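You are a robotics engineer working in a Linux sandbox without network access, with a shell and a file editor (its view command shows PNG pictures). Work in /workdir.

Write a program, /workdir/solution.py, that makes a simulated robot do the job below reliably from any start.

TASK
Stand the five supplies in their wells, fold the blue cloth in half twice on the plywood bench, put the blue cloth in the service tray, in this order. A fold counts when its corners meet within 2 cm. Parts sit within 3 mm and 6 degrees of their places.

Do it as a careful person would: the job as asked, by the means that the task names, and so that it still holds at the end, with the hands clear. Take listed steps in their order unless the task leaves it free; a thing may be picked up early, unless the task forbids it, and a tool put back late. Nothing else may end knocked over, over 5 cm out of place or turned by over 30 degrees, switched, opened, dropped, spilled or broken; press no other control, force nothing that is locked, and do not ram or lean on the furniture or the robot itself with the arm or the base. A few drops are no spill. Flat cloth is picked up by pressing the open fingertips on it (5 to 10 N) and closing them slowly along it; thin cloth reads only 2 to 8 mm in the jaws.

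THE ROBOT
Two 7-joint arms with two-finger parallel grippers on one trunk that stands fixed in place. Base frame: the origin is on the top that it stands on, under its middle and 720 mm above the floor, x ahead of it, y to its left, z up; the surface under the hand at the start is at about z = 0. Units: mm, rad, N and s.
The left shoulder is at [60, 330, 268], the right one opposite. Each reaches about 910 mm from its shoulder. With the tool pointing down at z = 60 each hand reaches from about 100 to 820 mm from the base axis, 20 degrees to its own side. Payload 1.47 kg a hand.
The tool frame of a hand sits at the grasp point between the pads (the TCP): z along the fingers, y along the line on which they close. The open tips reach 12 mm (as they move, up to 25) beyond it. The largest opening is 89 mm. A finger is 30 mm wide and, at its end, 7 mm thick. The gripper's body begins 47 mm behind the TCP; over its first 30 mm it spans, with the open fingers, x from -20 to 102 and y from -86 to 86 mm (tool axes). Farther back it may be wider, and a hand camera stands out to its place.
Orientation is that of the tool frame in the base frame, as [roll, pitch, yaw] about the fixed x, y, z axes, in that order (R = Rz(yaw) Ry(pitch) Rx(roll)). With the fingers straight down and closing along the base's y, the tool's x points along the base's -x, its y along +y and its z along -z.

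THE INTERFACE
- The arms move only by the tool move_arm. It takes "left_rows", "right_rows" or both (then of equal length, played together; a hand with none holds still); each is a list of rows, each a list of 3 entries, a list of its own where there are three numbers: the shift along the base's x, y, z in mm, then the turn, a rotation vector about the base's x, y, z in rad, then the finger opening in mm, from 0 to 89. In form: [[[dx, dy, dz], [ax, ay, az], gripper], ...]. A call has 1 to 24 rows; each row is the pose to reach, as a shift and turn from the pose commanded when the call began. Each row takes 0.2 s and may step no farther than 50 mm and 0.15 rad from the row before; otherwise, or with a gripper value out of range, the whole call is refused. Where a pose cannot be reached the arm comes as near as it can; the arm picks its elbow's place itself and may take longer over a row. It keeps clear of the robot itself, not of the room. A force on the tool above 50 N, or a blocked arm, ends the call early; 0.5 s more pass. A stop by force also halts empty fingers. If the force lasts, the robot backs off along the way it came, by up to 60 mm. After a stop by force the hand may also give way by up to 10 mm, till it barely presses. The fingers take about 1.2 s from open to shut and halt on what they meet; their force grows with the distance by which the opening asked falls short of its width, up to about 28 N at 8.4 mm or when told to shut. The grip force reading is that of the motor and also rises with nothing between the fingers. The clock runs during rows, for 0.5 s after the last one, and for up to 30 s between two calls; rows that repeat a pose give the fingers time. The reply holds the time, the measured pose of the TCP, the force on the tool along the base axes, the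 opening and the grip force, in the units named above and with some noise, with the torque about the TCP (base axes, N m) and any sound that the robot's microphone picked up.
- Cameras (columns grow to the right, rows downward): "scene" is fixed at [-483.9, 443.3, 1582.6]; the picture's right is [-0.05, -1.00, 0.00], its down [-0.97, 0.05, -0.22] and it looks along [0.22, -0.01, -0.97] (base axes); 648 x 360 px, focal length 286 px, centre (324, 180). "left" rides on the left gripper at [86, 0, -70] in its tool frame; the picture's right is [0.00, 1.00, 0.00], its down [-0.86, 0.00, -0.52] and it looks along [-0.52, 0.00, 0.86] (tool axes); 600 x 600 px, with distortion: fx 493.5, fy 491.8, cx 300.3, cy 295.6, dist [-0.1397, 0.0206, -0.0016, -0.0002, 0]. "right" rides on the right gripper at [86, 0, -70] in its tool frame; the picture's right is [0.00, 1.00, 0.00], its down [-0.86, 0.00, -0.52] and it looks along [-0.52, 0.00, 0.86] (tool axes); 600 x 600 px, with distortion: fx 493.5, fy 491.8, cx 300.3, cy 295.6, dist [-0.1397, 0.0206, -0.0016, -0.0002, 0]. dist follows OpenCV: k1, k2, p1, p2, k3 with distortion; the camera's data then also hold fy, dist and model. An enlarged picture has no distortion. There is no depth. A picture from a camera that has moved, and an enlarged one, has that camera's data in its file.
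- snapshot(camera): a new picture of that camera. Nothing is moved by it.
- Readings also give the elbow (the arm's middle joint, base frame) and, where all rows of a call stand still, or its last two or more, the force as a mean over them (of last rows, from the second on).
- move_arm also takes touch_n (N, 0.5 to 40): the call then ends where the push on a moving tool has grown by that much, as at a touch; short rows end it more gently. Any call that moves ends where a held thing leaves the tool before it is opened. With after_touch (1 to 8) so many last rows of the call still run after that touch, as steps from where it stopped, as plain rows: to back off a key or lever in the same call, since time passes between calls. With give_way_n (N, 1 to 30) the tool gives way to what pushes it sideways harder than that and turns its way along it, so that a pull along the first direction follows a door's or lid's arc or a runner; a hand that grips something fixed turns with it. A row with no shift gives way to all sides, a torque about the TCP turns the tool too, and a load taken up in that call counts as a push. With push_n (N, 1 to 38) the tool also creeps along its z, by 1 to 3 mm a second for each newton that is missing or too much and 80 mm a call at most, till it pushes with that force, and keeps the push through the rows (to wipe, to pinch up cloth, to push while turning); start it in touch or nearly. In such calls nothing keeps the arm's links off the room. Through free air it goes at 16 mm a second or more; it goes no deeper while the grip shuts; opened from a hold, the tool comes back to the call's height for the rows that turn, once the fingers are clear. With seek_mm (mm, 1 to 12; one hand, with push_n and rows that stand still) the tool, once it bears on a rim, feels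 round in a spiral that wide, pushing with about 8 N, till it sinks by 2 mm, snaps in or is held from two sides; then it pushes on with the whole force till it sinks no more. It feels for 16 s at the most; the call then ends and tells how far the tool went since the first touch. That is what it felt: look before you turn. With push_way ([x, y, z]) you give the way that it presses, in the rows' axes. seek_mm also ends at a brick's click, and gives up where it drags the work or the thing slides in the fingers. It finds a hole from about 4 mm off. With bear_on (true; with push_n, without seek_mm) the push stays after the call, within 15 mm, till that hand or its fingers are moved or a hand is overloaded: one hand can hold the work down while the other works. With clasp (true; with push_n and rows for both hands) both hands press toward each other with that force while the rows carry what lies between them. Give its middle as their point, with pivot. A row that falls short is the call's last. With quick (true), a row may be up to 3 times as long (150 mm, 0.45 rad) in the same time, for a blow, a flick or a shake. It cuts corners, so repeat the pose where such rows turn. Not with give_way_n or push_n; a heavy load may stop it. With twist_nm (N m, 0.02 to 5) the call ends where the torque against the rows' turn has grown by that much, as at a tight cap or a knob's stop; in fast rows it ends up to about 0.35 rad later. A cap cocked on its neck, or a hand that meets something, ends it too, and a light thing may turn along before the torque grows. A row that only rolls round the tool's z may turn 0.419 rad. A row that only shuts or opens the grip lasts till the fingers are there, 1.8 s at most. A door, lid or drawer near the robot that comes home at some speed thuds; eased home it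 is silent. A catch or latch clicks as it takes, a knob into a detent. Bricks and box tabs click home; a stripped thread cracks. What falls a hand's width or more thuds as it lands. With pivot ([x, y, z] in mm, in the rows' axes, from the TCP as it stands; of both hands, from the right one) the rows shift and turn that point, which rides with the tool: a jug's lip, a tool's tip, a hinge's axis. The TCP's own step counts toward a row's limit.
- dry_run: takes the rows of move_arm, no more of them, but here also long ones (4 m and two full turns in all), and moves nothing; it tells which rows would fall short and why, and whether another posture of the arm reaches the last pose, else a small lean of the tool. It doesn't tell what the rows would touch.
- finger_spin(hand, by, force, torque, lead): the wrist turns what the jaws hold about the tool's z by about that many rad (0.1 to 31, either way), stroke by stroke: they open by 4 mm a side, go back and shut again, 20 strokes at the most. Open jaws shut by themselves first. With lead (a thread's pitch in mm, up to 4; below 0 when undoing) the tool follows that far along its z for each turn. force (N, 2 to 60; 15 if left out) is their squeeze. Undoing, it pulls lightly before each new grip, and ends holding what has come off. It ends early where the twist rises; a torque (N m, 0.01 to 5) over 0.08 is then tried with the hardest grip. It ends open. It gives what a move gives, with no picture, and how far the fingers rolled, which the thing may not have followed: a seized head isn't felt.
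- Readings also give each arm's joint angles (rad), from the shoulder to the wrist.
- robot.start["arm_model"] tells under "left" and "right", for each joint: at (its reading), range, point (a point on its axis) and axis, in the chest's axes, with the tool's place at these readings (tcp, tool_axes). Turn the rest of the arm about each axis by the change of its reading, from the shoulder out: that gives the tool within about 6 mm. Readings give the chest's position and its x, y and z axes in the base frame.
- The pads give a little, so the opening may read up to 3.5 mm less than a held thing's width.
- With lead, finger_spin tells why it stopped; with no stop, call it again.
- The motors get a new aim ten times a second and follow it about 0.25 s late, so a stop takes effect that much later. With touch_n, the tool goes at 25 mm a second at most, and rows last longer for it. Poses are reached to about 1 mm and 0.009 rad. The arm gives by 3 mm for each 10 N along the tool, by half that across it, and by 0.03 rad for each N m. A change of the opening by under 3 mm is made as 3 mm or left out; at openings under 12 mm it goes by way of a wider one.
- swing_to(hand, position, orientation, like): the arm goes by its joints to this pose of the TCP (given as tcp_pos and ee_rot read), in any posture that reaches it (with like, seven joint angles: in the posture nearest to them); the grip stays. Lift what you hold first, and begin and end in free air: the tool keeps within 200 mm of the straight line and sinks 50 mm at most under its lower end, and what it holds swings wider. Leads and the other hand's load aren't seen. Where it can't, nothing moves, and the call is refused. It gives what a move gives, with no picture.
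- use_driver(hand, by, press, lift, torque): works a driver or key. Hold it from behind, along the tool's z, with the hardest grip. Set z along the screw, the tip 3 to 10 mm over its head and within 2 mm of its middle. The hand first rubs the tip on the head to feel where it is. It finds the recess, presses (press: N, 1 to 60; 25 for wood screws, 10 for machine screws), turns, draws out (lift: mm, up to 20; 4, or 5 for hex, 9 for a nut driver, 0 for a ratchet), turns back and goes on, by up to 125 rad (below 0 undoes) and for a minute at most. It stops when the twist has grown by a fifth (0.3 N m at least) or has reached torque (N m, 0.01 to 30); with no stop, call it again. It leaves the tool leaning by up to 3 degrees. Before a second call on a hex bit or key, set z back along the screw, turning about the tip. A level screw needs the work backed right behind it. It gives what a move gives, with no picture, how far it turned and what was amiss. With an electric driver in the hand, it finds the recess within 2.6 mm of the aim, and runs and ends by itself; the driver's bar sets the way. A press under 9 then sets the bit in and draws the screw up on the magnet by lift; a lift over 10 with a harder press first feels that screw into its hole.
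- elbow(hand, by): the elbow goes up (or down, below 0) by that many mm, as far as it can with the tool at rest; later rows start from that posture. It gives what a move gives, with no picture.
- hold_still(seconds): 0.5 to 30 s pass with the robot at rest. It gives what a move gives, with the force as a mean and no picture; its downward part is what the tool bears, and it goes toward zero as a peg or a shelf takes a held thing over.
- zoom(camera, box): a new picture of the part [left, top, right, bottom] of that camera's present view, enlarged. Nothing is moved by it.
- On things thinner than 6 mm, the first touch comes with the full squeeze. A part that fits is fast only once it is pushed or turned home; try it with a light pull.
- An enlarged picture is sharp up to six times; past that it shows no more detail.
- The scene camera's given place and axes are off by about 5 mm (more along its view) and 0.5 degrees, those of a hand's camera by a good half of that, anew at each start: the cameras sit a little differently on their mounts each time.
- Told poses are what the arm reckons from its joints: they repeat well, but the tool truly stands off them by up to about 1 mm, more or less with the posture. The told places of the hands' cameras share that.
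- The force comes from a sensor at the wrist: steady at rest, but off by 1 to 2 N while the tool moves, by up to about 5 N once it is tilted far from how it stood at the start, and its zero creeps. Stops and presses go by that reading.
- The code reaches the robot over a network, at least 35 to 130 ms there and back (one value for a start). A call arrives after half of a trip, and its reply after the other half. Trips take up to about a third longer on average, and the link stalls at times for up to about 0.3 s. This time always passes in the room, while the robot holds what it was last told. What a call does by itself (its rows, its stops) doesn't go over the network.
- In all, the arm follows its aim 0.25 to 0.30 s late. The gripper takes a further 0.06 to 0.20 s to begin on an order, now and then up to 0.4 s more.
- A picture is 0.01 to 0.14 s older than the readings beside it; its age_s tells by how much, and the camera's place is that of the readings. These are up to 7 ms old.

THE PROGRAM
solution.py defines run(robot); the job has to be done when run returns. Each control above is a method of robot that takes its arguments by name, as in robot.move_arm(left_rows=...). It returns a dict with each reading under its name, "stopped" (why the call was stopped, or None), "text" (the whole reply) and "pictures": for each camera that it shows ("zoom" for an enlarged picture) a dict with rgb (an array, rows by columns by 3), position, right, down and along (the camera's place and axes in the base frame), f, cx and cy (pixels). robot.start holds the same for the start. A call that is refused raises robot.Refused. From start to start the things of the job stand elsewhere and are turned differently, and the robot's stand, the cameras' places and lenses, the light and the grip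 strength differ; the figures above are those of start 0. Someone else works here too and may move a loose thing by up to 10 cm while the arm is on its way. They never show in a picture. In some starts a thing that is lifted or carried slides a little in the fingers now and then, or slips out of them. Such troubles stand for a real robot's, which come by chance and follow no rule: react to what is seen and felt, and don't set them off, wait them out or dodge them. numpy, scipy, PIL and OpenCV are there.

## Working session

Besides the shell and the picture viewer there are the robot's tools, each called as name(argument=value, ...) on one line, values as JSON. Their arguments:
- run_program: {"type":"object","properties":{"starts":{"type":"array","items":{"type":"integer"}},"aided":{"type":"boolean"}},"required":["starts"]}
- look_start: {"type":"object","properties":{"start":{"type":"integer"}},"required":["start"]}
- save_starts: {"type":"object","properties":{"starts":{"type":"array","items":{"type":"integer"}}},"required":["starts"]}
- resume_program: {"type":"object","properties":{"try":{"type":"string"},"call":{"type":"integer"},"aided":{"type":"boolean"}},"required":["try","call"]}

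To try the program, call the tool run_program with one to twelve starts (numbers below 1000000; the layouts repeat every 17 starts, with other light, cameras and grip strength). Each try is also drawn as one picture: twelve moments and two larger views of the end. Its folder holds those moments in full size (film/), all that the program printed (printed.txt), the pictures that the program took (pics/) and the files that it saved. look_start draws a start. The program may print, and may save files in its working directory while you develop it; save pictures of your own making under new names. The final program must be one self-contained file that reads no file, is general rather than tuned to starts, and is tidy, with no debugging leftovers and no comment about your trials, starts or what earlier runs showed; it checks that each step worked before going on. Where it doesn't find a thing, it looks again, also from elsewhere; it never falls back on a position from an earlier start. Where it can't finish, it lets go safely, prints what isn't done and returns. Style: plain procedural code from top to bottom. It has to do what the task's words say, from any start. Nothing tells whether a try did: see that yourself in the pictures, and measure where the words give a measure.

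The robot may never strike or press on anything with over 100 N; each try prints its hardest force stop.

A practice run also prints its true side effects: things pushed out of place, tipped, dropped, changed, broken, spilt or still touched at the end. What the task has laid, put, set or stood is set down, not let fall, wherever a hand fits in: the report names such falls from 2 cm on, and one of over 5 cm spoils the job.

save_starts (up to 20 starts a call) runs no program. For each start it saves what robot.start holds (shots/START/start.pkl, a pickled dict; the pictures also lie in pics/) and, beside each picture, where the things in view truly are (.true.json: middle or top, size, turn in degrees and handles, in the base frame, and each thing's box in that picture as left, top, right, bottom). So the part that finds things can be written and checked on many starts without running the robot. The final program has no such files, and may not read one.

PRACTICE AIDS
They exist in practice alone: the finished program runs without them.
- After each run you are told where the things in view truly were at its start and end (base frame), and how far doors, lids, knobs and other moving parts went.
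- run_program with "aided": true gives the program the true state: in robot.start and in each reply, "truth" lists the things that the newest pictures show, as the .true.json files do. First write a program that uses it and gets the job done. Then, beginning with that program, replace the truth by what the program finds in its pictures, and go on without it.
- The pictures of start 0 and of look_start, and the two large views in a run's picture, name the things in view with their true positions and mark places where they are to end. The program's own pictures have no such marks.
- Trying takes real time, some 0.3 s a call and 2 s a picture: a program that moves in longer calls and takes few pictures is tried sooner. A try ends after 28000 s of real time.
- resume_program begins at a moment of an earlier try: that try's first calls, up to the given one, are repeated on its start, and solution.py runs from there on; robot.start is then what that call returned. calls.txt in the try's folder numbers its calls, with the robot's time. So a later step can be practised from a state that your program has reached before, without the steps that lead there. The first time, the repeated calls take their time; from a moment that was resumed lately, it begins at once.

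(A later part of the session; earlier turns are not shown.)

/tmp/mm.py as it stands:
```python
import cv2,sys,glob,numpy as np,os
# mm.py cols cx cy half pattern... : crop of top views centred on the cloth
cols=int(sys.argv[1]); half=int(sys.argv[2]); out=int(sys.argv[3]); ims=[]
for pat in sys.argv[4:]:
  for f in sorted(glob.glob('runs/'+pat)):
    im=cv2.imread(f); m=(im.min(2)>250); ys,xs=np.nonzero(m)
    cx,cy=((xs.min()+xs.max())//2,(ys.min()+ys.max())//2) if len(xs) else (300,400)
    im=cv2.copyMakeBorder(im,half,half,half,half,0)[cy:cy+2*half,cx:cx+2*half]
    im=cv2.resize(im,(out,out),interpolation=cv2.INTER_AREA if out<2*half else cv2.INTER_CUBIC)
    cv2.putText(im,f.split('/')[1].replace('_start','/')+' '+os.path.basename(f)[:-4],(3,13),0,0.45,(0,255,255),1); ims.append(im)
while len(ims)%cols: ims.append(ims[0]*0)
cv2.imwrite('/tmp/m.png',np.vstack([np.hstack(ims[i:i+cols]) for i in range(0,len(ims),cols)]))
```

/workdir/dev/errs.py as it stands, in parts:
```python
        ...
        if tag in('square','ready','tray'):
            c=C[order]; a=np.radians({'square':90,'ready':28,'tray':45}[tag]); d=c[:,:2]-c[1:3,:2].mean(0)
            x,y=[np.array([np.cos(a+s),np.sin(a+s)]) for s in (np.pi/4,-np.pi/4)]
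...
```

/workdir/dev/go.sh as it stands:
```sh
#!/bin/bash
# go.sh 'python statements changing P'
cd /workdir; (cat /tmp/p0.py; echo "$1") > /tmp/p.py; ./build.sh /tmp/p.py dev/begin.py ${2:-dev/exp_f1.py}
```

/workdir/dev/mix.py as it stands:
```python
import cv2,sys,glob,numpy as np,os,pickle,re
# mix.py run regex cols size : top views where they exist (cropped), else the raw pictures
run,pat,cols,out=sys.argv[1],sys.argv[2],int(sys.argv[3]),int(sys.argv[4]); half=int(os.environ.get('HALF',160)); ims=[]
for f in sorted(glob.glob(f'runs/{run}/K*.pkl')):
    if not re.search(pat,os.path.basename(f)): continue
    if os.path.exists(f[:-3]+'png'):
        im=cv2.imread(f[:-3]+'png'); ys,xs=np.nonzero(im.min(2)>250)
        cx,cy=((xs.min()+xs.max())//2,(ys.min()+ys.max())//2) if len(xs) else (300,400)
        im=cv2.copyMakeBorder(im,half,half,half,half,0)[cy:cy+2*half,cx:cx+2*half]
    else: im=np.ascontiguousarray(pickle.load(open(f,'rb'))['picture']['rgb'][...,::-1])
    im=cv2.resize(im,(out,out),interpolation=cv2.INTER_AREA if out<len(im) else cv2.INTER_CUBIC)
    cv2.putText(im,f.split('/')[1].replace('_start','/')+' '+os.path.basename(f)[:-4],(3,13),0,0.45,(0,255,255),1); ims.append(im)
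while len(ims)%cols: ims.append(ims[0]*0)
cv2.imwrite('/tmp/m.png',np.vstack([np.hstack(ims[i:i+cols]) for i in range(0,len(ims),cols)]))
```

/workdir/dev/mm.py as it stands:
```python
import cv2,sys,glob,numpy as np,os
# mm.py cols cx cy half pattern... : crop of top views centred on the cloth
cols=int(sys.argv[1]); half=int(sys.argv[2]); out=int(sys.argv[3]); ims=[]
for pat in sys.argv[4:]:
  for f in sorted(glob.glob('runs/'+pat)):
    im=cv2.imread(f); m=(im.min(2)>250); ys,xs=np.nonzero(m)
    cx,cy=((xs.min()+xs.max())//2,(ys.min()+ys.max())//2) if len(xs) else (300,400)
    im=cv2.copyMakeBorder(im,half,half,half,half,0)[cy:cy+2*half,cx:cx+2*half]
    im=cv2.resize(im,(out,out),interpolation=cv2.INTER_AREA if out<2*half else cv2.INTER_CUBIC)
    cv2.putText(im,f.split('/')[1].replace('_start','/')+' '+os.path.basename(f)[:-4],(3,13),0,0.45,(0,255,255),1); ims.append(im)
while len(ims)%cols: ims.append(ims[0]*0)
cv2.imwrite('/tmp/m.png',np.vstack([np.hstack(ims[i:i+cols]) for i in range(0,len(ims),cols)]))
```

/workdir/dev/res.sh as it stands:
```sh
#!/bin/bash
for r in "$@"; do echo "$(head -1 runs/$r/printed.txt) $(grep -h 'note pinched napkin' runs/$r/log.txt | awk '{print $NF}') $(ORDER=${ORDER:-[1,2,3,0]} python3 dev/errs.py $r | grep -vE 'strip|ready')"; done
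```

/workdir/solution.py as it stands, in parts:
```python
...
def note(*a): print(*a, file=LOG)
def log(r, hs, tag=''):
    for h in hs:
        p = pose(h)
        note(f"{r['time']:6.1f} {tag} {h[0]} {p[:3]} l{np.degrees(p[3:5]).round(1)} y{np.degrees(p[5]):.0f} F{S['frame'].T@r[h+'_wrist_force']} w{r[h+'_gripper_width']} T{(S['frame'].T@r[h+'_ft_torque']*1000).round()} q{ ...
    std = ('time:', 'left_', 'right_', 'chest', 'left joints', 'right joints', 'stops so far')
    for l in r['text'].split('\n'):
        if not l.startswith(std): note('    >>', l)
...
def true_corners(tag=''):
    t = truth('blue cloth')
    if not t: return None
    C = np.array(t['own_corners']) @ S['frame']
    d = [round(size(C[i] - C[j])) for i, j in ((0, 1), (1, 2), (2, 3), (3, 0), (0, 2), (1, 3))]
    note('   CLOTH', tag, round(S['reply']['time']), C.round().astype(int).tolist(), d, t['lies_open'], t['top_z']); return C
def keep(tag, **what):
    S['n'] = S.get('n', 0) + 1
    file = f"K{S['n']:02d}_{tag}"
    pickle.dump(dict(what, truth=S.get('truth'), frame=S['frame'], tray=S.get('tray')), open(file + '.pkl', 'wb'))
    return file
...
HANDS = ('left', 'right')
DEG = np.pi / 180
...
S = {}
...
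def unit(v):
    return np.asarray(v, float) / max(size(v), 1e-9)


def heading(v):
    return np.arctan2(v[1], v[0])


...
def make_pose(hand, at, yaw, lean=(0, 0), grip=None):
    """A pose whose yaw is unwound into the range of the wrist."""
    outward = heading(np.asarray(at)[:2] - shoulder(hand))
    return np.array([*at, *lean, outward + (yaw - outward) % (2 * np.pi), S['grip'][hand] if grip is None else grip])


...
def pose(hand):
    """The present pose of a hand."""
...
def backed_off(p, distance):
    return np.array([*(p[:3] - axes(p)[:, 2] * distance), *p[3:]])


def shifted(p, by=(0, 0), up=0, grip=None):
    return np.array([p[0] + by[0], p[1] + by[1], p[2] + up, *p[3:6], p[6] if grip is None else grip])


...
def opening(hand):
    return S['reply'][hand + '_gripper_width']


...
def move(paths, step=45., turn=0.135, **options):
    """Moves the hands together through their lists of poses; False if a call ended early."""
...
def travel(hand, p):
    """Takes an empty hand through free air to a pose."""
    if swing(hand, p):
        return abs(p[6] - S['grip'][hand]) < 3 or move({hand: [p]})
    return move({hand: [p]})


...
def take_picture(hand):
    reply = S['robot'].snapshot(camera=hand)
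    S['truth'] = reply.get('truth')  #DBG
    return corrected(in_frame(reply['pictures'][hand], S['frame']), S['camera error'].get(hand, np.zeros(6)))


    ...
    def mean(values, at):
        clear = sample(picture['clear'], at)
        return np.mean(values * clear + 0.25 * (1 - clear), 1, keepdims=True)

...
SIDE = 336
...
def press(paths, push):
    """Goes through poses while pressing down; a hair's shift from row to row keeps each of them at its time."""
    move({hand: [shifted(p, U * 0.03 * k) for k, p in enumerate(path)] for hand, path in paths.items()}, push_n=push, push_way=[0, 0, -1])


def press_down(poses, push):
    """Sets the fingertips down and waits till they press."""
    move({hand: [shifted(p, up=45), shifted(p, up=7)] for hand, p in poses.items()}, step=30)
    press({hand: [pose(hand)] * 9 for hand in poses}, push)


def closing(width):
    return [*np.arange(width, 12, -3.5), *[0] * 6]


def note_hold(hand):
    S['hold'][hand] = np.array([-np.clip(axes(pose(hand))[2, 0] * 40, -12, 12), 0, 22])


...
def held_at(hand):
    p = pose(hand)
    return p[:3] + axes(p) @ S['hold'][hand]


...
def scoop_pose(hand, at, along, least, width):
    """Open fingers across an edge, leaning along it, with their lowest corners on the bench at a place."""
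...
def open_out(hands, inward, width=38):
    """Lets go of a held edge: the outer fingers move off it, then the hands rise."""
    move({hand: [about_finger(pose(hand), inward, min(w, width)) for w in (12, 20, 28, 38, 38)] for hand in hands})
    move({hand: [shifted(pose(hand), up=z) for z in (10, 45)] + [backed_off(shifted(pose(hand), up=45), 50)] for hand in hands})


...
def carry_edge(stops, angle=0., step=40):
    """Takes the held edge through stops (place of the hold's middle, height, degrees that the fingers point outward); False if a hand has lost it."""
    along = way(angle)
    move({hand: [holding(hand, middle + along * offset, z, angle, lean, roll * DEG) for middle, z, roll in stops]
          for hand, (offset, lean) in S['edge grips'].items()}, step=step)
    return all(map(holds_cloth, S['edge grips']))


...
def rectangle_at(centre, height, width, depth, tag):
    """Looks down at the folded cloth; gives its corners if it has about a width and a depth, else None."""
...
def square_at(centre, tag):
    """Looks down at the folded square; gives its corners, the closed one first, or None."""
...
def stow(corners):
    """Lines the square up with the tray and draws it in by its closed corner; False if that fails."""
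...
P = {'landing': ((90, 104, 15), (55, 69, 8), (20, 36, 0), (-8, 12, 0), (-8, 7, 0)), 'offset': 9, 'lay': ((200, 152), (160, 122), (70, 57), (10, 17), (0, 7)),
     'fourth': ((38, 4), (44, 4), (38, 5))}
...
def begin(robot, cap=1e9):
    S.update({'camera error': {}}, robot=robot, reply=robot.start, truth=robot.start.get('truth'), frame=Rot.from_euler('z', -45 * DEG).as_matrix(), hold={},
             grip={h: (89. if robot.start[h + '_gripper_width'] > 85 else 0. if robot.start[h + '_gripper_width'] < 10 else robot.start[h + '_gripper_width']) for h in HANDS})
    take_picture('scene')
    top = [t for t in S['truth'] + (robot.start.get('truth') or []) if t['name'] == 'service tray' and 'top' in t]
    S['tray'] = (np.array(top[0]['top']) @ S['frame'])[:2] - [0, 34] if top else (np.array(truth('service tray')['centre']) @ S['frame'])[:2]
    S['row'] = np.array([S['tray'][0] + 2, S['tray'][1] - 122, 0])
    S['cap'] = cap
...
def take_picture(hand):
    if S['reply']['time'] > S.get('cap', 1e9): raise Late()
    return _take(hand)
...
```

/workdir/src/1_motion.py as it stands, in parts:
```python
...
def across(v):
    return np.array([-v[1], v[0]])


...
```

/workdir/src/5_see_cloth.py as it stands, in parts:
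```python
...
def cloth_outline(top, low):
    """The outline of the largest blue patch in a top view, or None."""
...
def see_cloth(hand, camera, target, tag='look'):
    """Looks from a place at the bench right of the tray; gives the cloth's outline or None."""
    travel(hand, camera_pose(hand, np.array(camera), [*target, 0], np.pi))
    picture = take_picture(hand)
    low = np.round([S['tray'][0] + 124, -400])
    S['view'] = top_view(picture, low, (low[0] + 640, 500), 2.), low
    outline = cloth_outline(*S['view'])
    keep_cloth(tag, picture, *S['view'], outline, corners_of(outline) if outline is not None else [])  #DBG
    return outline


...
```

View /tmp/m.png

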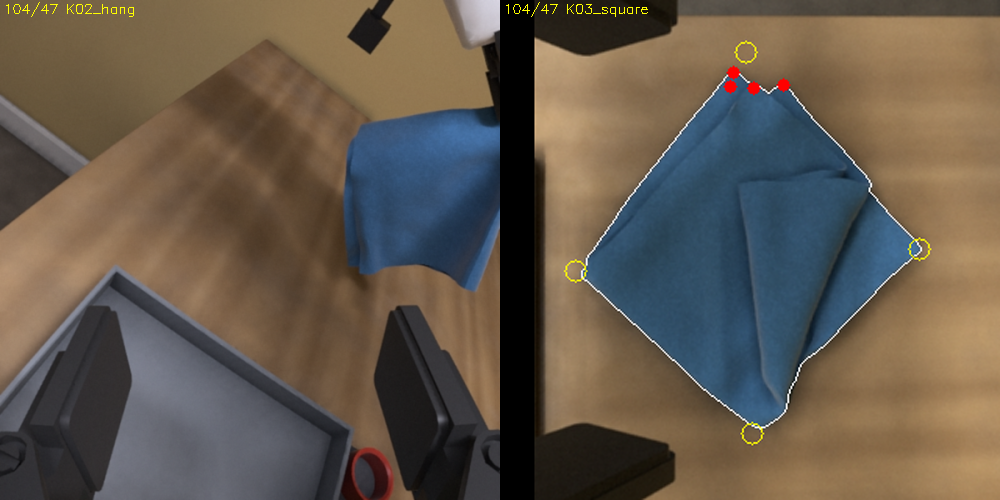

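```bash
cd /workdir; python3 - <<'E'
import re,json,numpy as np,glob
np.set_printoptions(precision=0,suppress=True,linewidth=200)
f=lambda a:'('+','.join(f'{x:3.0f}' for x in a)+')'
for run in sorted(glob.glob('runs/071*')):
    rows=[(m[1],np.array(json.loads(m[3]),float)) for m in (re.match(r'\s+CLOTH (\w+) (\d+) (\[\[.*\]\]) ',l) for l in open(run+'/log.txt')) if m]
    order=None; out=run[-7:]
    for tag,C in rows:
        if tag=='ahead' and order is None:
            top=np.argsort(-C[:,2])[:2]; bot=[k for k in range(4) if k not in top]
            tl,tr=sorted(top,key=lambda k:C[k,0]); bl,br=sorted(bot,key=lambda k:C[k,0]); order=[tl,bl,br,tr]
        if tag in('strip','square') and order:
            c=C[order]
            out+=f'\n  {tag} '+(f'L{f(c[0]-c[1])} R{f(c[3]-c[2])} at {c[1,:2]} {c[2,:2]}' if tag=='strip' else ' '.join(n+f(np.r_[p[:2]-c[:,:2].mean(0),p[2]]) for n,p in zip(('TL','BL','BR','TR'),c))+f' at {c.mean(0)[:2]}')
            if tag=='square': break
    print(out)
E
sed -n '/^def fold_second/,/^def [a-z_]*(/p' runs/071_start8/solution.py | head -40; python3 dev/mm.py 4 130 380 '071*/K*square.png'
```

```text
_start0
  strip L(  9,-10,  5) R(  0, -5,  1) at [528. 296.] [861. 296.]
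  square TL(  2, -4, 20) BL(  3,-10,  2) BR( -9, 14,  3) TR(  3,  2,  1) at [678. 304.]
_start1
start10
start15
  strip L( 20, 14, 21) R( 11, 50,  5) at [486. 409.] [812. 342.]
_start2
  strip L(  6,-12, 13) R(  2,-14, -2) at [473. 293.] [803. 298.]
  square TL(-12,-10, 28) BL( -7,  4,  4) BR(  8,  4,  4) TR( 12,  2,  1) at [643. 302.]
_start3
  strip L(  5,-15,  3) R( -5, -4,  0) at [525. 308.] [860. 297.]
  square TL( -3, 12, 16) BL( -2,-20,  9) BR( -7, 12,  1) TR( 11, -2,  6) at [686. 308.]
_start4
  strip L(  0,-18,  2) R( -3,  0,  2) at [526. 301.] [858. 286.]
  square TL( -2,  2, 18) BL( -4, -2,  5) BR( -1,  1,  3) TR(  6, -2,  1) at [688. 302.]
_start5
  strip L( -2, -8,  3) R( -6, -3, 17) at [501. 316.] [831. 299.]
  square TL( -8,-10,  8) BL(  5, -2, 12) BR( -9, 12,  4) TR( 11,  0,  3) at [635. 338.]
_start6
  strip L(  3,-14, 13) R(  1, -9,-10) at [544. 287.] [848. 302.]
  square TL( -4,-12, 25) BL( -0, -4,  6) BR(  6,  4,  1) TR( -2, 12,  1) at [666. 292.]
_start7
  strip L(  0, -2,  2) R( -6,-13,  1) at [479. 295.] [810. 291.]
_start8
  strip L(  3, -3,  4) R( -3, -9,  2) at [525. 286.] [855. 295.]
  square TL(  3, -6,  8) BL( -7,  2,  6) BR( -2,  4,  6) TR(  5,  0,  3) at [696. 306.]
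_start9
  strip L(  5, -9,  1) R( -3, -3,  2) at [522. 283.] [853. 293.]
  square TL(  2, -6,  5) BL(  2, -6,  3) BR( -6, 12,  4) TR(  4,  0,  2) at [688. 317.]
def fold_second(corners):
    """Turns the strip end-on and folds it in half; False if that fails."""
    along = unit(corners[0] - corners[1])
    slide(corners.mean(0), along, np.array([S['tray'][0] + 240, S['edge'] - 225]), -90 * DEG - heading(along))
    for attempt in range(4):
        corners = rectangle_at((240, -185), 420, SIDE / 2, SIDE, 'turned')
        if corners is None:
            break
        b, a = corners[:2]
        if take_edge(a, b, 2, attempt):
            return fold_over((a + b) / 2, size(b - a), 25)
    return False


def stow():
```

View /tmp/m.png

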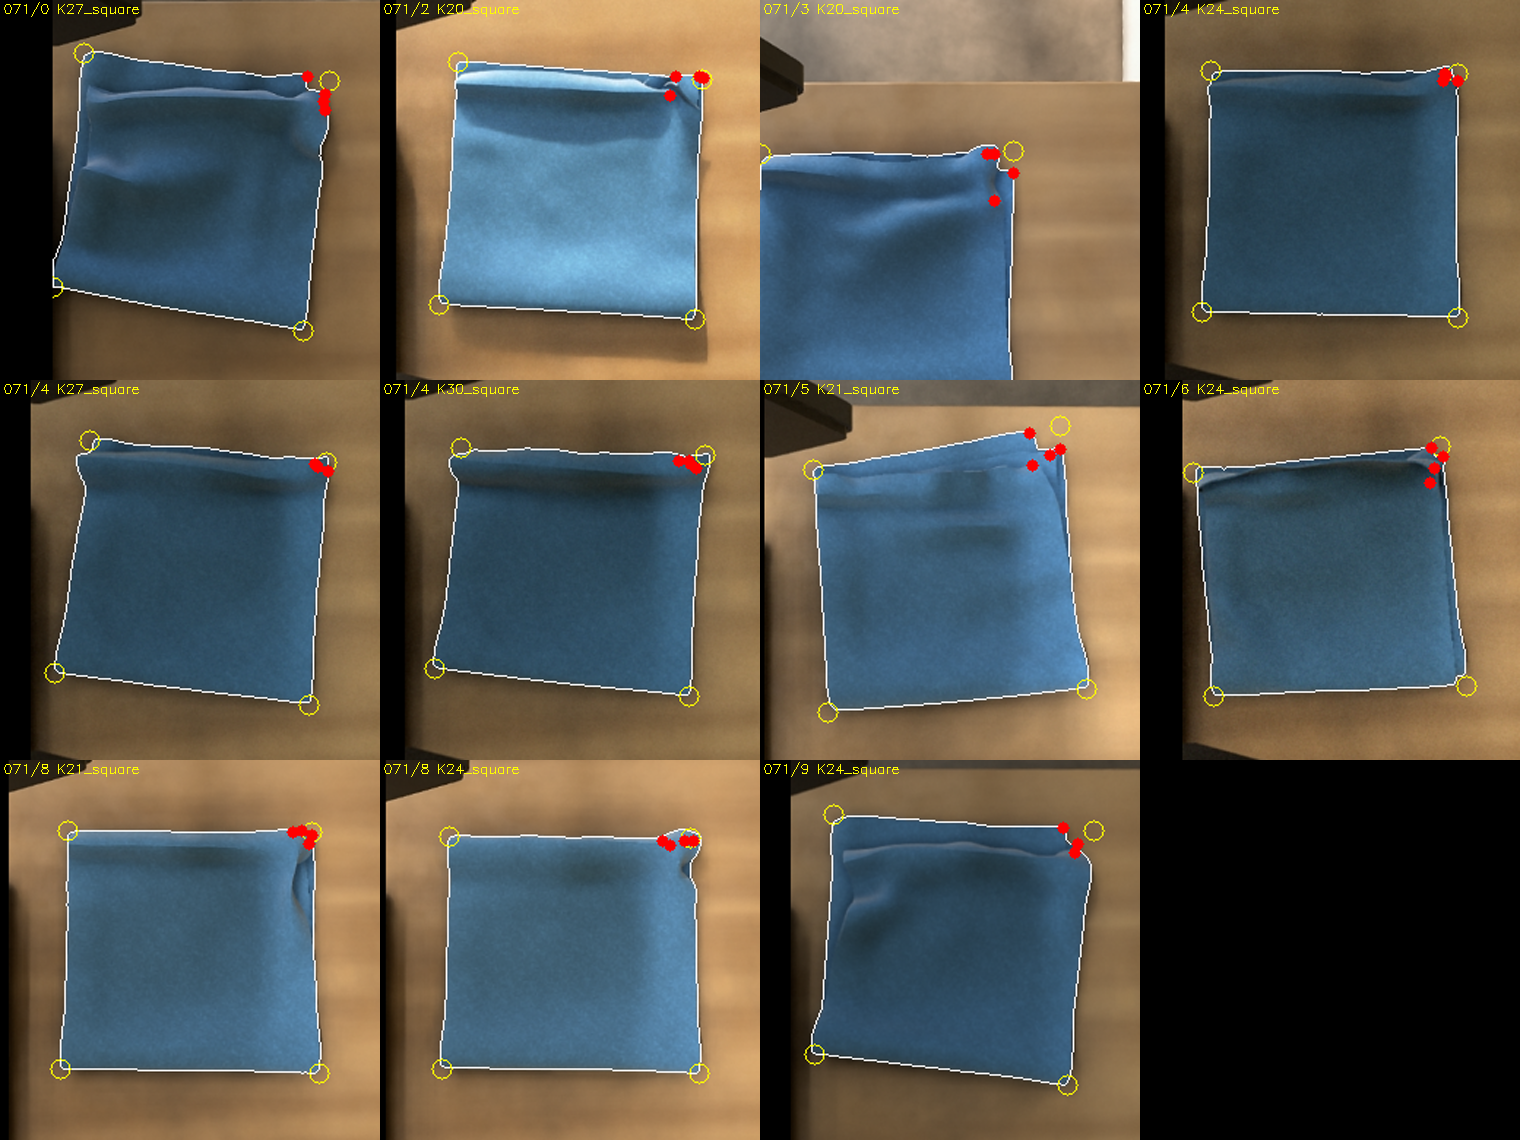

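```bash
cd /workdir; sed -n '/^def take_edge/,/^def rectangle_at/p' runs/071_start8/solution.py | grep -v DBG | cut -c1-190; grep -E "CLOTH (strip|turned|bare|ahead|placed|square)" runs/071_start5/log.txt | tail -12 | cut -c1-130;  grep -E "CLOTH (strip|turned|bare|ahead|placed|square)" runs/071_start9/log.txt | tail -9 | cut -c1-130
```

```text
def take_edge(a, b, layers, attempt):
    """Scoops up all layers of the cloth's front edge, which runs from corner a to corner b.

    On a short edge the hands lean apart, to make room for the left one's camera."""
    along = unit(b - a)
    inward = -across(along)
    margins, leans = ((26, 40), (8, 0)) if layers == 1 else ((12, min(38, size(b - a) - 128)), (32, -12))
    places = {'left': a + along * margins[0], 'right': b - along * margins[1]}
    depth = SCOOP_DEPTH[layers] + (0, 6, 12)[attempt % 3]
    width, roll = depth + 5, (1.2, 1.5, 1.0)[attempt % 3] * layers * DEG
    poses = {hand: scoop_pose(hand, places[hand] + inward * (depth - width / 2), along, least, width) for hand, least in zip(HANDS, leans)}
    for hand in ('right', 'left'):
        travel(hand, backed_off(shifted(poses[hand], up=60), 60))
    press_down({hand: about_finger(p, inward, width, roll) for hand, p in poses.items()}, 7)
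    press({hand: [about_finger(pose(hand), inward, w) for w in closing(width)] for hand in HANDS}, 7)
    for hand in HANDS:
        note_hold(hand)
    S['edge grips'] = {hand: (np.array([along, inward]) @ (held_at(hand)[:2] - (a + b) / 2) + [stretch, 0], poses[hand][3:5] @ along)
                       for hand, stretch in zip(HANDS, (-1, 1))}
    move({hand: [shifted(pose(hand), inward * by, up) for by, up in ((0, 14), (6, 30))] for hand in HANDS})
    if all([lies_bare(hand, places[hand], inward) and holds_cloth(hand) and opening(hand) < THICKEST[layers] for hand in HANDS]):
        return True
    carry_edge([((a + b) / 2 - inward * 6, 6, 0)], heading(along))
    open_out(inward)
    return False


def carry_edge(stops, angle=0., step=40):
    """Takes the held edge through stops (place of its middle, height, degrees that the fingers point forward); False if a hand has lost it."""
    along = way(angle)
    basis = np.array([along, -across(along)])
    move({hand: [holding(hand, middle + offset @ basis, z, angle + np.pi, along * lean + across(along) * roll * DEG) for middle, z, roll in stops]
          for hand, (offset, lean) in S['edge grips'].items()}, step=step)
    return holds_cloth('left') and holds_cloth('right')


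def fold_over(middle, length, allowed):
    """Hangs the held cloth over the bench's front edge, drags it back onto the bench and lays the held edge on the far one.

    Where more than is allowed is missing of a far corner, the cloth is laid down unfolded."""
    origin = np.array([S['tray'][0] + 155 + length / 2, S['edge'] + S['edge grips']['left'][0][1]])
    seen = [None]
    if (carry_edge([(middle - V * 70, 220, 0), (origin - V * 100, 340, 0)])
            and carry_edge([(origin + V * v, z, 0) for v, z in ((32, 340), (32, 55), (-200, 55), (-297, 135))])
            and carry_edge([(origin - V * 228, 135, 22)], step=30)):
        seen = [corner_ahead(hand) for hand in HANDS]
    if None not in seen:
        (a, gap_a), (b, gap_b) = seen
        if max(gap_a, gap_b, abs(size(b - a) - length)) < allowed:
            ahead = across(unit(b - a))
            landing = ((90, 93, 22), (55, 58, 20), (20, 28, 15), (-10, 12, 5), (-10, 7, 0))
            carry_edge([((a + b) / 2 - ahead * back, z, roll) for back, z, roll in landing], heading(b - a), 14)
            open_out(-ahead)
            return True
    carry_edge([(origin + [u, v], z, 0) for u, v, z in ((10, -297, 135), (25, -292, 60), (25, -280, 7))], step=25)
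    open_out(V)
    return False


def slide(middle, along, goal, turn):
    """Presses on the folded cloth with open fingers, set along a direction, and slides and turns it on the bench."""
    p = make_pose('right', (*middle, 14), heading(along) - 90 * DEG, (0, 0), 89)
    travel('right', shifted(p, up=90))
    press_down({'right': p}, 4)
    z = pose('right')[2]
    press({'right': [np.array([*(middle + (goal - middle) * [s * s, s]), z, 0, 0, p[5] + turn * s, 89]) for s in np.linspace(0, 1, 25)[1:]]}, 4)
    move({'right': [shifted(pose('right'), up=60)]})


def lay_square_in_tray(middle):
    """Lifts the held square and lays it into the compartment, its fold first."""
    goal = compartment() + V * 84
    carry_edge([(middle - V * 30, 120, 0), (middle - V * 50, 185, 0), (goal - V * 140, 185, 0)])
    carry_edge([(goal - V * back, z, 0) for back, z in ((135, 145), (100, 118), (20, 40), (0, FLOOR_Z + 9))], step=25)
    open_out(-V)


def rectangle_at(place, height, width, depth, tag):
   CLOTH ahead 194 [[803, 144, 146], [475, 139, 137], [501, 313, 3], [829, 286, 1]] [328, 221, 329, 204, 375, 406] 0.56 156.0
   CLOTH placed 199 [[825, 274, 18], [498, 301, 16], [501, 318, 3], [831, 301, 1]] [329, 22, 331, 32, 328, 333] 0.51 30.0
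   CLOTH strip 207 [[825, 296, 18], [499, 308, 7], [501, 316, 4], [831, 299, 1]] [326, 9, 330, 18, 325, 332] 0.51 22.0
   CLOTH turned 224 [[646, -8, 17], [631, 317, 8], [640, 315, 4], [649, -13, 1]] [325, 10, 328, 17, 323, 330] 0.51 21.0
   CLOTH bare 240 [[643, -4, 18], [618, 298, 32], [629, 296, 27], [647, -9, 1]] [304, 12, 307, 18, 301, 311] 0.47 44.0
   CLOTH bare 240 [[643, -4, 18], [618, 298, 32], [629, 296, 27], [647, -9, 1]] [304, 12, 307, 18, 301, 311] 0.47 44.0
   CLOTH ahead 250 [[648, 296, 1], [618, 156, 139], [619, 163, 132], [629, 308, 4]] [199, 10, 194, 23, 189, 204] 0.29 147.0
   CLOTH ahead 250 [[648, 296, 1], [618, 156, 139], [619, 163, 132], [629, 308, 4]] [199, 10, 194, 23, 189, 204] 0.29 147.0
   CLOTH placed 254 [[650, 325, 5], [626, 308, 6], [631, 312, 7], [629, 335, 5]] [28, 6, 24, 23, 22, 27] 0.27 24.0
   CLOTH square 263 [[646, 339, 3], [627, 329, 8], [640, 336, 12], [626, 350, 4]] [22, 15, 22, 23, 12, 22] 0.27 23.0
   CLOTH bare 280 [[638, 337, 17], [633, 313, 45], [641, 315, 44], [627, 322, 30]] [37, 9, 21, 22, 35, 18] 0.22 52.0
   CLOTH bare 280 [[638, 337, 17], [633, 313, 46], [641, 315, 44], [627, 322, 31]] [38, 9, 20, 23, 35, 18] 0.22 52.0
   CLOTH turned 248 [[699, -6, 3], [686, 322, 7], [682, 322, 2], [703, -10, 1]] [329, 7, 333, 5, 329, 333] 0.5 16.0
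   CLOTH bare 264 [[703, -1, 3], [682, 299, 34], [681, 305, 27], [706, -4, 1]] [303, 9, 311, 4, 308, 306] 0.44 46.0
   CLOTH bare 264 [[703, -1, 3], [682, 299, 34], [681, 305, 27], [706, -4, 1]] [303, 9, 311, 4, 308, 306] 0.44 46.0
   CLOTH ahead 275 [[692, 295, 6], [682, 155, 145], [684, 160, 136], [680, 305, 6]] [198, 10, 195, 16, 188, 205] 0.28 149.0
   CLOTH ahead 275 [[692, 295, 6], [682, 155, 145], [684, 160, 136], [680, 305, 6]] [198, 10, 195, 16, 188, 205] 0.28 150.0
   CLOTH placed 279 [[687, 320, 2], [684, 307, 15], [683, 311, 4], [673, 330, 7]] [18, 12, 21, 18, 10, 27] 0.25 26.0
   CLOTH square 288 [[691, 317, 2], [689, 311, 5], [689, 311, 3], [681, 329, 4]] [7, 2, 19, 15, 7, 19] 0.26 21.0
   CLOTH bare 304 [[680, 302, 35], [683, 296, 51], [689, 295, 26], [675, 301, 32]] [18, 26, 17, 6, 15, 22] 0.22 51.0
   CLOTH bare 304 [[680, 302, 35], [683, 296, 51], [689, 295, 26], [675, 301, 32]] [18, 26, 17, 6, 15, 22] 0.22 51.0
```

```bash
cd /workdir; cat > dev/exp_t1.py <<'E'
def turn_strip(corners):
    along = unit(corners[0] - corners[1] + corners[3] - corners[2])
    middle, goal, turn = corners.mean(0), np.array([S['tray'][0] + 250, S['edge'] - 200]), -90 * DEG - heading(along)
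    p = make_pose('right', (*middle, 14), heading(along) - 90 * DEG, (0, 0), 89)
    travel('right', shifted(p, up=90))
    press_down({'right': p}, 4)
    p = pose('right')
    press({'right': [p + np.array([*((goal - middle) * [s * s, s]), 0, 0, 0, turn * s, 0]) for s in np.linspace(0, 1, 25)[1:]]}, 4)
    move({'right': [shifted(pose('right'), up=60)]})
    return rectangle_at(goal + [0, 20], 400, SIDE / 2, SIDE, 'turned')


def fold_ridge(corners):
    a, b = (corners[1] + corners[2]) / 2, (corners[0] + corners[3]) / 2
    along, middle, width, push = unit(b - a), (a + b) / 2, P['width'], P['push']
    poses = {'left': scoop_pose('left', a + along * P['in_left'], along, P['lean_left'], width),
             'right': scoop_pose('right', b - along * P['in_right'], along, P['lean_right'], width)}
    for hand in reversed(poses):
        travel(hand, backed_off(shifted(poses[hand], up=60), 60))
    press_down(poses, push)
    keep('down', picture=take_picture('right'))
    press({hand: [shifted(pose(hand), grip=w) for w in closing(width)] for hand in HANDS}, push)
    note('   note pinched napkin', opening('left'), opening('right'))
    for hand in HANDS:
        note_hold(hand)
    S['edge grips'] = {hand: ((held_at(hand)[:2] - middle) @ along + s, poses[hand][3:5] @ along) for hand, s in zip(HANDS, (-1, 1))}
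    carry_edge([(middle, 16, 0), (middle, 40, 0)], heading(along), 20)
    keep('lift', picture=take_picture('right')); true_corners('way')
    carry_edge([(middle, 200, 0)], heading(along), 30)
    take_picture('scene'); true_corners('way')
    hang = np.array([middle[0], S['edge'] + 35])
    carry_edge([(hang, 200, 0), (hang, 50, 0)], 0, 35)
    take_picture('scene'); true_corners('way')
    carry_edge([(hang - V * 120, 45, 0), (hang - V * 225, 30, 0), (hang - V * 235, 7, 0)], 0, 20)
    open_out(HANDS, V)
    return hang - V * 155


def variant():
    k = int(open('/workdir/dev/count').read()); open('/workdir/dev/count', 'w').write(str(k + 1))
    P.update(P['variants'][k % len(P['variants'])]); print(P['variants'][k % len(P['variants'])])
def run(robot):
    begin(robot); variant()
    S['edge'] = S['tray'][1] + 248
    S['work'] = np.array([max(S['tray'][0], 345), min(S['edge'], 368)])
    S['diagonal'] = unit(U + V)
    if P.get('turned'):
        corners = rectangle_at(np.array([S['tray'][0] + 250, S['edge'] - 180]), 400, SIDE / 2, SIDE, 'turned')
    else:
        corners = turn_strip(rectangle_at(np.array([S['work'][0] + 323, S['edge'] - 150]), 420, SIDE, SIDE / 2, 'strip'))
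    corners = square_at(fold_ridge(corners), 'square')
    if P.get('stow') and corners is not None: stow(corners)
E
sed -i "s/{'square':90,'ready':28,'tray':45}\[tag\]/{'square':int(os.environ.get('DIAG',45)),'ready':28,'tray':45}[tag]/" dev/errs.py
echo 0 > dev/count; dev/go.sh "P.update(width=36, push=6, in_left=10, in_right=5, lean_left=24, lean_right=-12, variants=[{}])" dev/exp_t1.py; python3 -m py_compile solution.py
```

```text
(no output)
```

resume_program(try="091_start47", call=92, aided=true)

```text
start 47: the program ran to its end; ended at 263 s after 32 calls; force stops 0; side effects: none; picture: runs/105_start47/film.png
truly, at the start (base frame, mm): contact spray can middle [101.0, 124.0, 62.0], turned 129.0 degrees; flux bottle middle [318.0, 120.0, 16.0], turned 134.0 degrees; solder tube middle [179.0, -13.0, 47.0], turned -146.0 degrees; paste jar middle [223.0, 130.0, 36.0], turned 120.0 degrees; blue cloth middle [591.0, -548.0, 19.0], its own corners [[650.0, -647.0, 12.0], [660.0, -549.0, 1.0], [571.0, -490.0, 1.0], [484.0, -640.0, 1.0]], 23% lying open; plywood bench top [99.0, -184.0, 0.0], turned 135.0 degrees; service tray top [335.0, -117.0, 4.0], turned 135.0 degrees; service tray middle [311.0, -141.0, 15.0], turned 135.0 degrees; supplies mat middle [160.0, 68.0, 6.0], turned 134.0 degrees
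truly, at the end (base frame, mm): contact spray can middle [101.0, 124.0, 62.0], turned 129.0 degrees; flux bottle middle [318.0, 120.0, 16.0], turned 134.0 degrees; solder tube middle [179.0, -13.0, 47.0], turned -146.0 degrees; glue tube middle [150.0, 64.0, 42.0], turned -146.0 degrees; paste jar middle [223.0, 130.0, 36.0], turned 120.0 degrees; blue cloth middle [566.0, -202.0, 4.0], its own corners [[686.0, -221.0, 1.0], [685.0, -228.0, 9.0], [647.0, -103.0, 4.0], [643.0, -101.0, 0.0]], 32% lying open; plywood bench top [99.0, -184.0, 0.0], turned 135.0 degrees; service tray top [335.0, -117.0, 4.0], turned 135.0 degrees; service tray middle [311.0, -141.0, 15.0], turned 135.0 degrees; supplies mat middle [160.0, 68.0, 6.0], turned 134.0 degrees
{}
```

```bash
cd /workdir; r=$(ls runs | tail -1); dev/res.sh $r; grep -E "CLOTH|note|>>|refused" runs/$r/log.txt | cut -c1-170; HALF=200 python3 dev/mix.py $r '.' 3 450
```

```text
{} 2.0 105   47
    263 square TL(-61,118,  9) BL(  1,  2,  4) BR( -1, -2,  0) TR(-55,113,  1) max 134 flat 134  [228 171 158 264.] [100,4,1,0] 347
   CLOTH strip 201 [[833, 288, 8], [506, 288, 4], [499, 292, 1], [836, 296, 3]] [327, 9, 337, 9, 335, 330] 0.49 18.0
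   note sides strip [331. 163. 334. 158.] [0, 1, 1, 1] 54602
   CLOTH turned 217 [[650, 6, 6], [643, 331, 4], [648, 339, 1], [656, 4, 3]] [325, 10, 335, 7, 333, 327] 0.5 17.0
   note sides turned [162. 336. 157. 328.] [1, 1, 3, 0] 54308
   note pinched napkin 5.0 2.0
   CLOTH way 244 [[650, 25, 4], [642, 317, 5], [647, 325, 1], [649, 20, 2]] [292, 10, 305, 5, 300, 297] 0.45 44.0
   CLOTH way 246 [[638, 175, 35], [646, 179, 44], [554, 211, 1], [552, 137, 1]] [12, 106, 74, 100, 97, 112] 0.09 208.0
   CLOTH way 250 [[641, 397, -116], [641, 400, -107], [528, 397, -174], [524, 377, -169]] [9, 132, 21, 130, 127, 134] 0.1 57.0
   CLOTH square 263 [[641, 329, 1], [646, 323, 9], [530, 385, 4], [526, 383, 0]] [11, 131, 6, 127, 124, 134] 0.32 26.0
   note sides square [228. 171. 158. 264.] [100, 4, 1, 0] 34750
```

View /tmp/m.png

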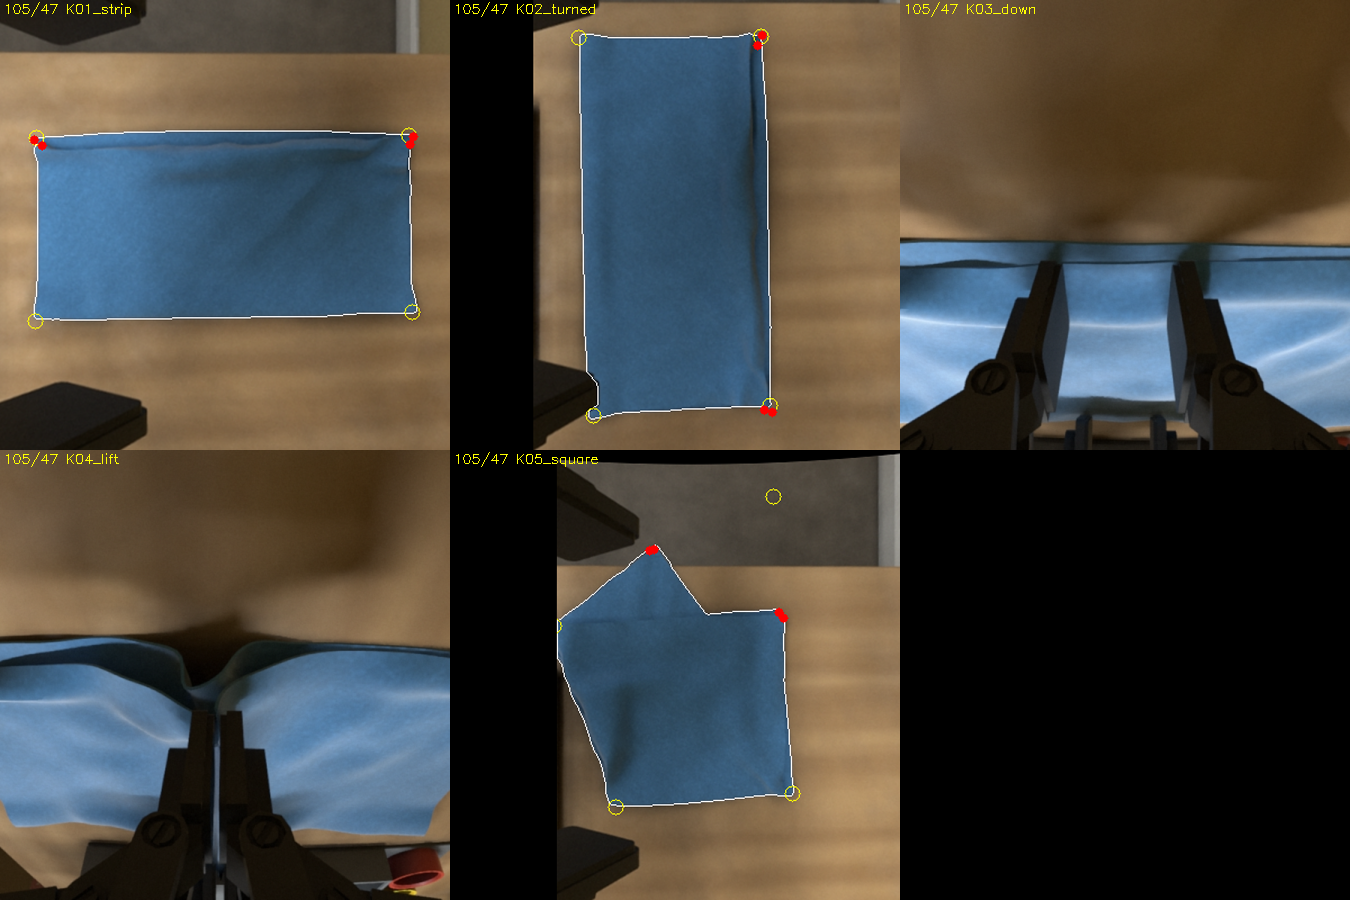

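```bash
cd /workdir; python3 - <<'E' && echo 0 > dev/count && dev/go.sh "P.update(width=36, push=6, in_left=10, in_right=1, lean_left=24, lean_right=-10, variants=[{}])" dev/exp_t1.py
s=open('dev/exp_t1.py').read()
s=s.replace("""    along, middle, width, push = unit(b - a), (a + b) / 2, P['width'], P['push']
""","""    along, middle, width, push = unit(b - a), (a + b) / 2, P['width'], P['push']
    near = S['outline'][abs((S['outline'] - middle) @ across(along)) < width / 2 + 4]
    s = (near - middle) @ along
    a, b = middle + along * np.median(s[s < 0]), middle + along * np.median(s[s > 0])
    note('   note ends', a, b)
""")
open('dev/exp_t1.py','w').write(s)
s=open('src/5_see_cloth.py').read()
s=s.replace("    outline = cloth_outline(*S['view'])\n","    outline = S['outline'] = cloth_outline(*S['view'])\n")
open('src/5_see_cloth.py','w').write(s)
E
```

```text
(no output)
```

resume_program(try="091_start47", call=92, aided=true)

```text
start 47: the program ran to its end; ended at 259 s after 32 calls; force stops 0; side effects: none; picture: runs/106_start47/film.png
truly, at the start (base frame, mm): contact spray can middle [101.0, 124.0, 62.0], turned 129.0 degrees; flux bottle middle [318.0, 120.0, 16.0], turned 134.0 degrees; solder tube middle [179.0, -13.0, 47.0], turned -146.0 degrees; paste jar middle [223.0, 130.0, 36.0], turned 120.0 degrees; blue cloth middle [591.0, -548.0, 19.0], its own corners [[650.0, -647.0, 12.0], [660.0, -549.0, 1.0], [571.0, -490.0, 1.0], [484.0, -640.0, 1.0]], 23% lying open; plywood bench top [99.0, -184.0, 0.0], turned 135.0 degrees; service tray top [335.0, -117.0, 4.0], turned 135.0 degrees; service tray middle [311.0, -141.0, 15.0], turned 135.0 degrees; supplies mat middle [160.0, 68.0, 6.0], turned 134.0 degrees
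truly, at the end (base frame, mm): contact spray can middle [101.0, 124.0, 62.0], turned 129.0 degrees; flux bottle middle [318.0, 120.0, 16.0], turned 134.0 degrees; solder tube middle [179.0, -13.0, 47.0], turned -146.0 degrees; glue tube middle [150.0, 64.0, 42.0], turned -146.0 degrees; paste jar middle [223.0, 130.0, 36.0], turned 120.0 degrees; blue cloth middle [577.0, -240.0, 4.0], its own corners [[684.0, -250.0, 1.0], [691.0, -241.0, 12.0], [693.0, -239.0, 4.0], [689.0, -238.0, 1.0]], 26% lying open; plywood bench top [99.0, -184.0, 0.0], turned 135.0 degrees; service tray top [335.0, -117.0, 4.0], turned 135.0 degrees; service tray middle [311.0, -141.0, 15.0], turned 135.0 degrees; supplies mat middle [160.0, 68.0, 6.0], turned 134.0 degrees
{}
```

```bash
cd /workdir; r=$(ls runs | tail -1); dev/res.sh $r; grep -E "CLOTH|note|>>|refused" runs/$r/log.txt | tail -n +3 | cut -c1-170; grep -B4 "note pinched" runs/$r/log.txt | cut -c1-120; HALF=150 python3 dev/mix.py $r 'down|lift|square' 3 450
```

```text
{} 4.3 106   47
    259 square TL( -2,  2, 12) BL(  1,  2,  4) BR( -1, -2,  1) TR(-13,  3,  1) max  16 flat  14  [166 170 168 169.] [1,1,1,3] 28366
   CLOTH turned 217 [[649, 6, 6], [643, 330, 4], [647, 337, 1], [655, 3, 3]] [325, 9, 335, 7, 332, 328] 0.5 17.0
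   note sides turned [162. 336. 159. 328.] [1, 2, 3, 0] 54391
   note ends [486.6 168.1] [652.  172.7]
   note pinched napkin 3.6 4.3
   CLOTH way 241 [[655, 30, 5], [643, 313, 5], [648, 318, 1], [655, 25, 2]] [283, 8, 293, 5, 289, 287] 0.44 48.0
   CLOTH way 243 [[650, 148, 47], [651, 194, 46], [653, 178, 38], [648, 161, 38]] [47, 18, 18, 16, 32, 34] 0.06 211.0
   CLOTH way 246 [[648, 376, -105], [650, 422, -105], [653, 409, -114], [646, 392, -114]] [46, 16, 19, 18, 35, 32] 0.06 61.0
   CLOTH square 259 [[660, 307, 1], [659, 318, 12], [659, 321, 4], [655, 319, 1]] [16, 8, 5, 13, 15, 12] 0.26 16.0
   note sides square [166. 170. 168. 169.] [1, 1, 1, 3] 28366
 228.9  l [500.8 167.5  29.9] l[24.5  0.6] y181 F[-0.1 -0.   5.5] w35.6 T[ 64. -35.  10.] q[1.0, 0.8, -0.0, 1.6, -0.2, 0
 228.9  r [646.2 174.2  27.2] l[-9.7 -0.2] y182 F[-0.4  0.1  5.7] w35.6 T[  0. -42.  10.] q[0.1, 0.5, -0.1, 1.9, 0.2, 0.
 239.5  l [501.7 168.2  30.6] l[24.6  0.3] y182 F[0.4 0.6 6.1] w3.6 T[ 49. -78.  10.] q[1.0, 0.8, -0.0, 1.6, -0.2, 0.3, 
 239.5  r [646.7 173.7  27.6] l[-9.9 -0.3] y182 F[-1.3 -0.9  6.7] w4.3 T[-49.  21. -10.] q[0.1, 0.5, -0.1, 1.9, 0.2, 0.9
   note pinched napkin 3.6 4.3
```

View /tmp/m.png

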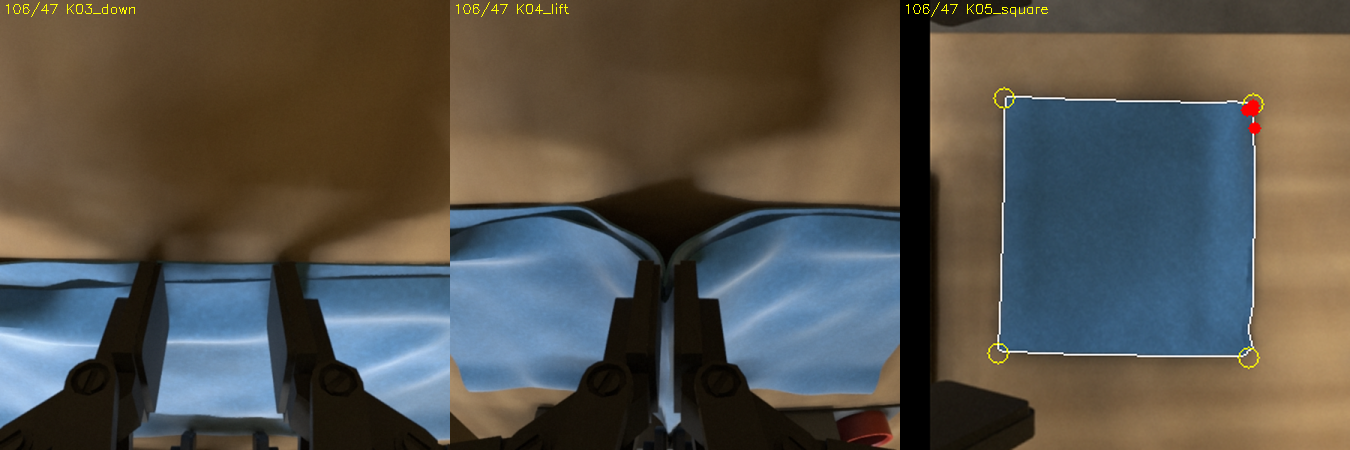

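```bash
cd /workdir; python3 dev/mm.py 5 260 320 '094_start5[12]/K*wide.png' '094_start61/K*wide.png' '094_start57/K2*wide.png' '094_start52/K1[0-2]*bench.png' '094_start51/K1[0-2]*bench.png'; for r in 55 63 64; do echo == $r; grep -E "CLOTH (ahead|placed|strip)|>>|note ahead|note bare" runs/094_start$r/log.txt | tail -9 | cut -c1-150; done
```

```text
== 55
   note bare right 0.0 1.5
   note ahead left [511. 275.] [509.2 273.6] 1.9
   CLOTH ahead 359 [[841, 299, 7], [512, 276, 1], [538, 131, 136], [835, 152, 124]] [330, 200, 298, 188, 370, 367] 0.54 146.0
   note ahead right [839. 302.] [841.  301.7] 1.3
   CLOTH ahead 359 [[841, 299, 7], [512, 276, 1], [538, 131, 137], [834, 153, 125]] [330, 200, 297, 188, 370, 367] 0.54 146.0
   CLOTH placed 364 [[838, 319, 8], [506, 288, 1], [523, 255, 17], [828, 291, 7]] [333, 41, 307, 30, 321, 322] 0.51 27.0
   CLOTH strip 376 [[834, 341, 7], [505, 287, 1], [516, 277, 4], [834, 302, 3]] [334, 15, 318, 39, 325, 329] 0.52 21.0
    >> stopped in row 2 (right hand): the held thing left the tool; the commanded pose is now the measured one
    >> stopped in row 2 (right hand): the held thing left the tool; the commanded pose is now the measured one
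== 63
    >> stopped in row 2 (right hand): the held thing left the tool; the commanded pose is now the measured one
   note bare left 0.0 2.0
   note bare right 0.0 2.0
   note ahead left [530. 307.] [531.  306.3] 1.0
   CLOTH ahead 422 [[530, 132, 137], [832, 160, 106], [866, 285, 7], [538, 296, 12]] [305, 163, 328, 206, 392, 337] 0.58 144.0
   note ahead right [864. 288.] [867. 286.] 1.4
   CLOTH ahead 422 [[530, 132, 138], [832, 160, 106], [866, 285, 7], [538, 296, 12]] [305, 163, 328, 207, 392, 337] 0.58 144.0
   CLOTH placed 427 [[538, 295, 18], [837, 247, 5], [869, 295, 7], [538, 319, 13]] [303, 58, 332, 25, 331, 307] 0.53 18.0
   CLOTH strip 438 [[537, 300, 11], [837, 247, 4], [869, 298, 7], [539, 322, 12]] [304, 60, 331, 23, 332, 308] 0.53 15.0
== 64
    >> stopped in row 2 (right hand): the held thing left the tool; the commanded pose is now the measured one
   note bare left 0.0 2.3
   note bare right 0.0 2.0
   note ahead left [500. 281.] [498.5 285. ] 3.9
   CLOTH ahead 499 [[506, 148, 125], [498, 283, 1], [830, 294, 4], [826, 134, 151]] [184, 333, 217, 322, 376, 390] 0.54 151.0
   note ahead right [831. 296.] [832.7 300.2] 4.5
   CLOTH ahead 499 [[506, 150, 126], [498, 283, 1], [830, 294, 4], [826, 134, 151]] [183, 333, 217, 321, 375, 390] 0.54 151.0
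   CLOTH placed 503 [[509, 266, 3], [494, 288, 1], [826, 322, 3], [827, 281, 25]] [28, 334, 47, 319, 322, 335] 0.51 25.0
   CLOTH strip 512 [[506, 279, 5], [492, 291, 1], [823, 341, 4], [825, 309, 11]] [19, 335, 33, 320, 323, 334] 0.51 24.0
```

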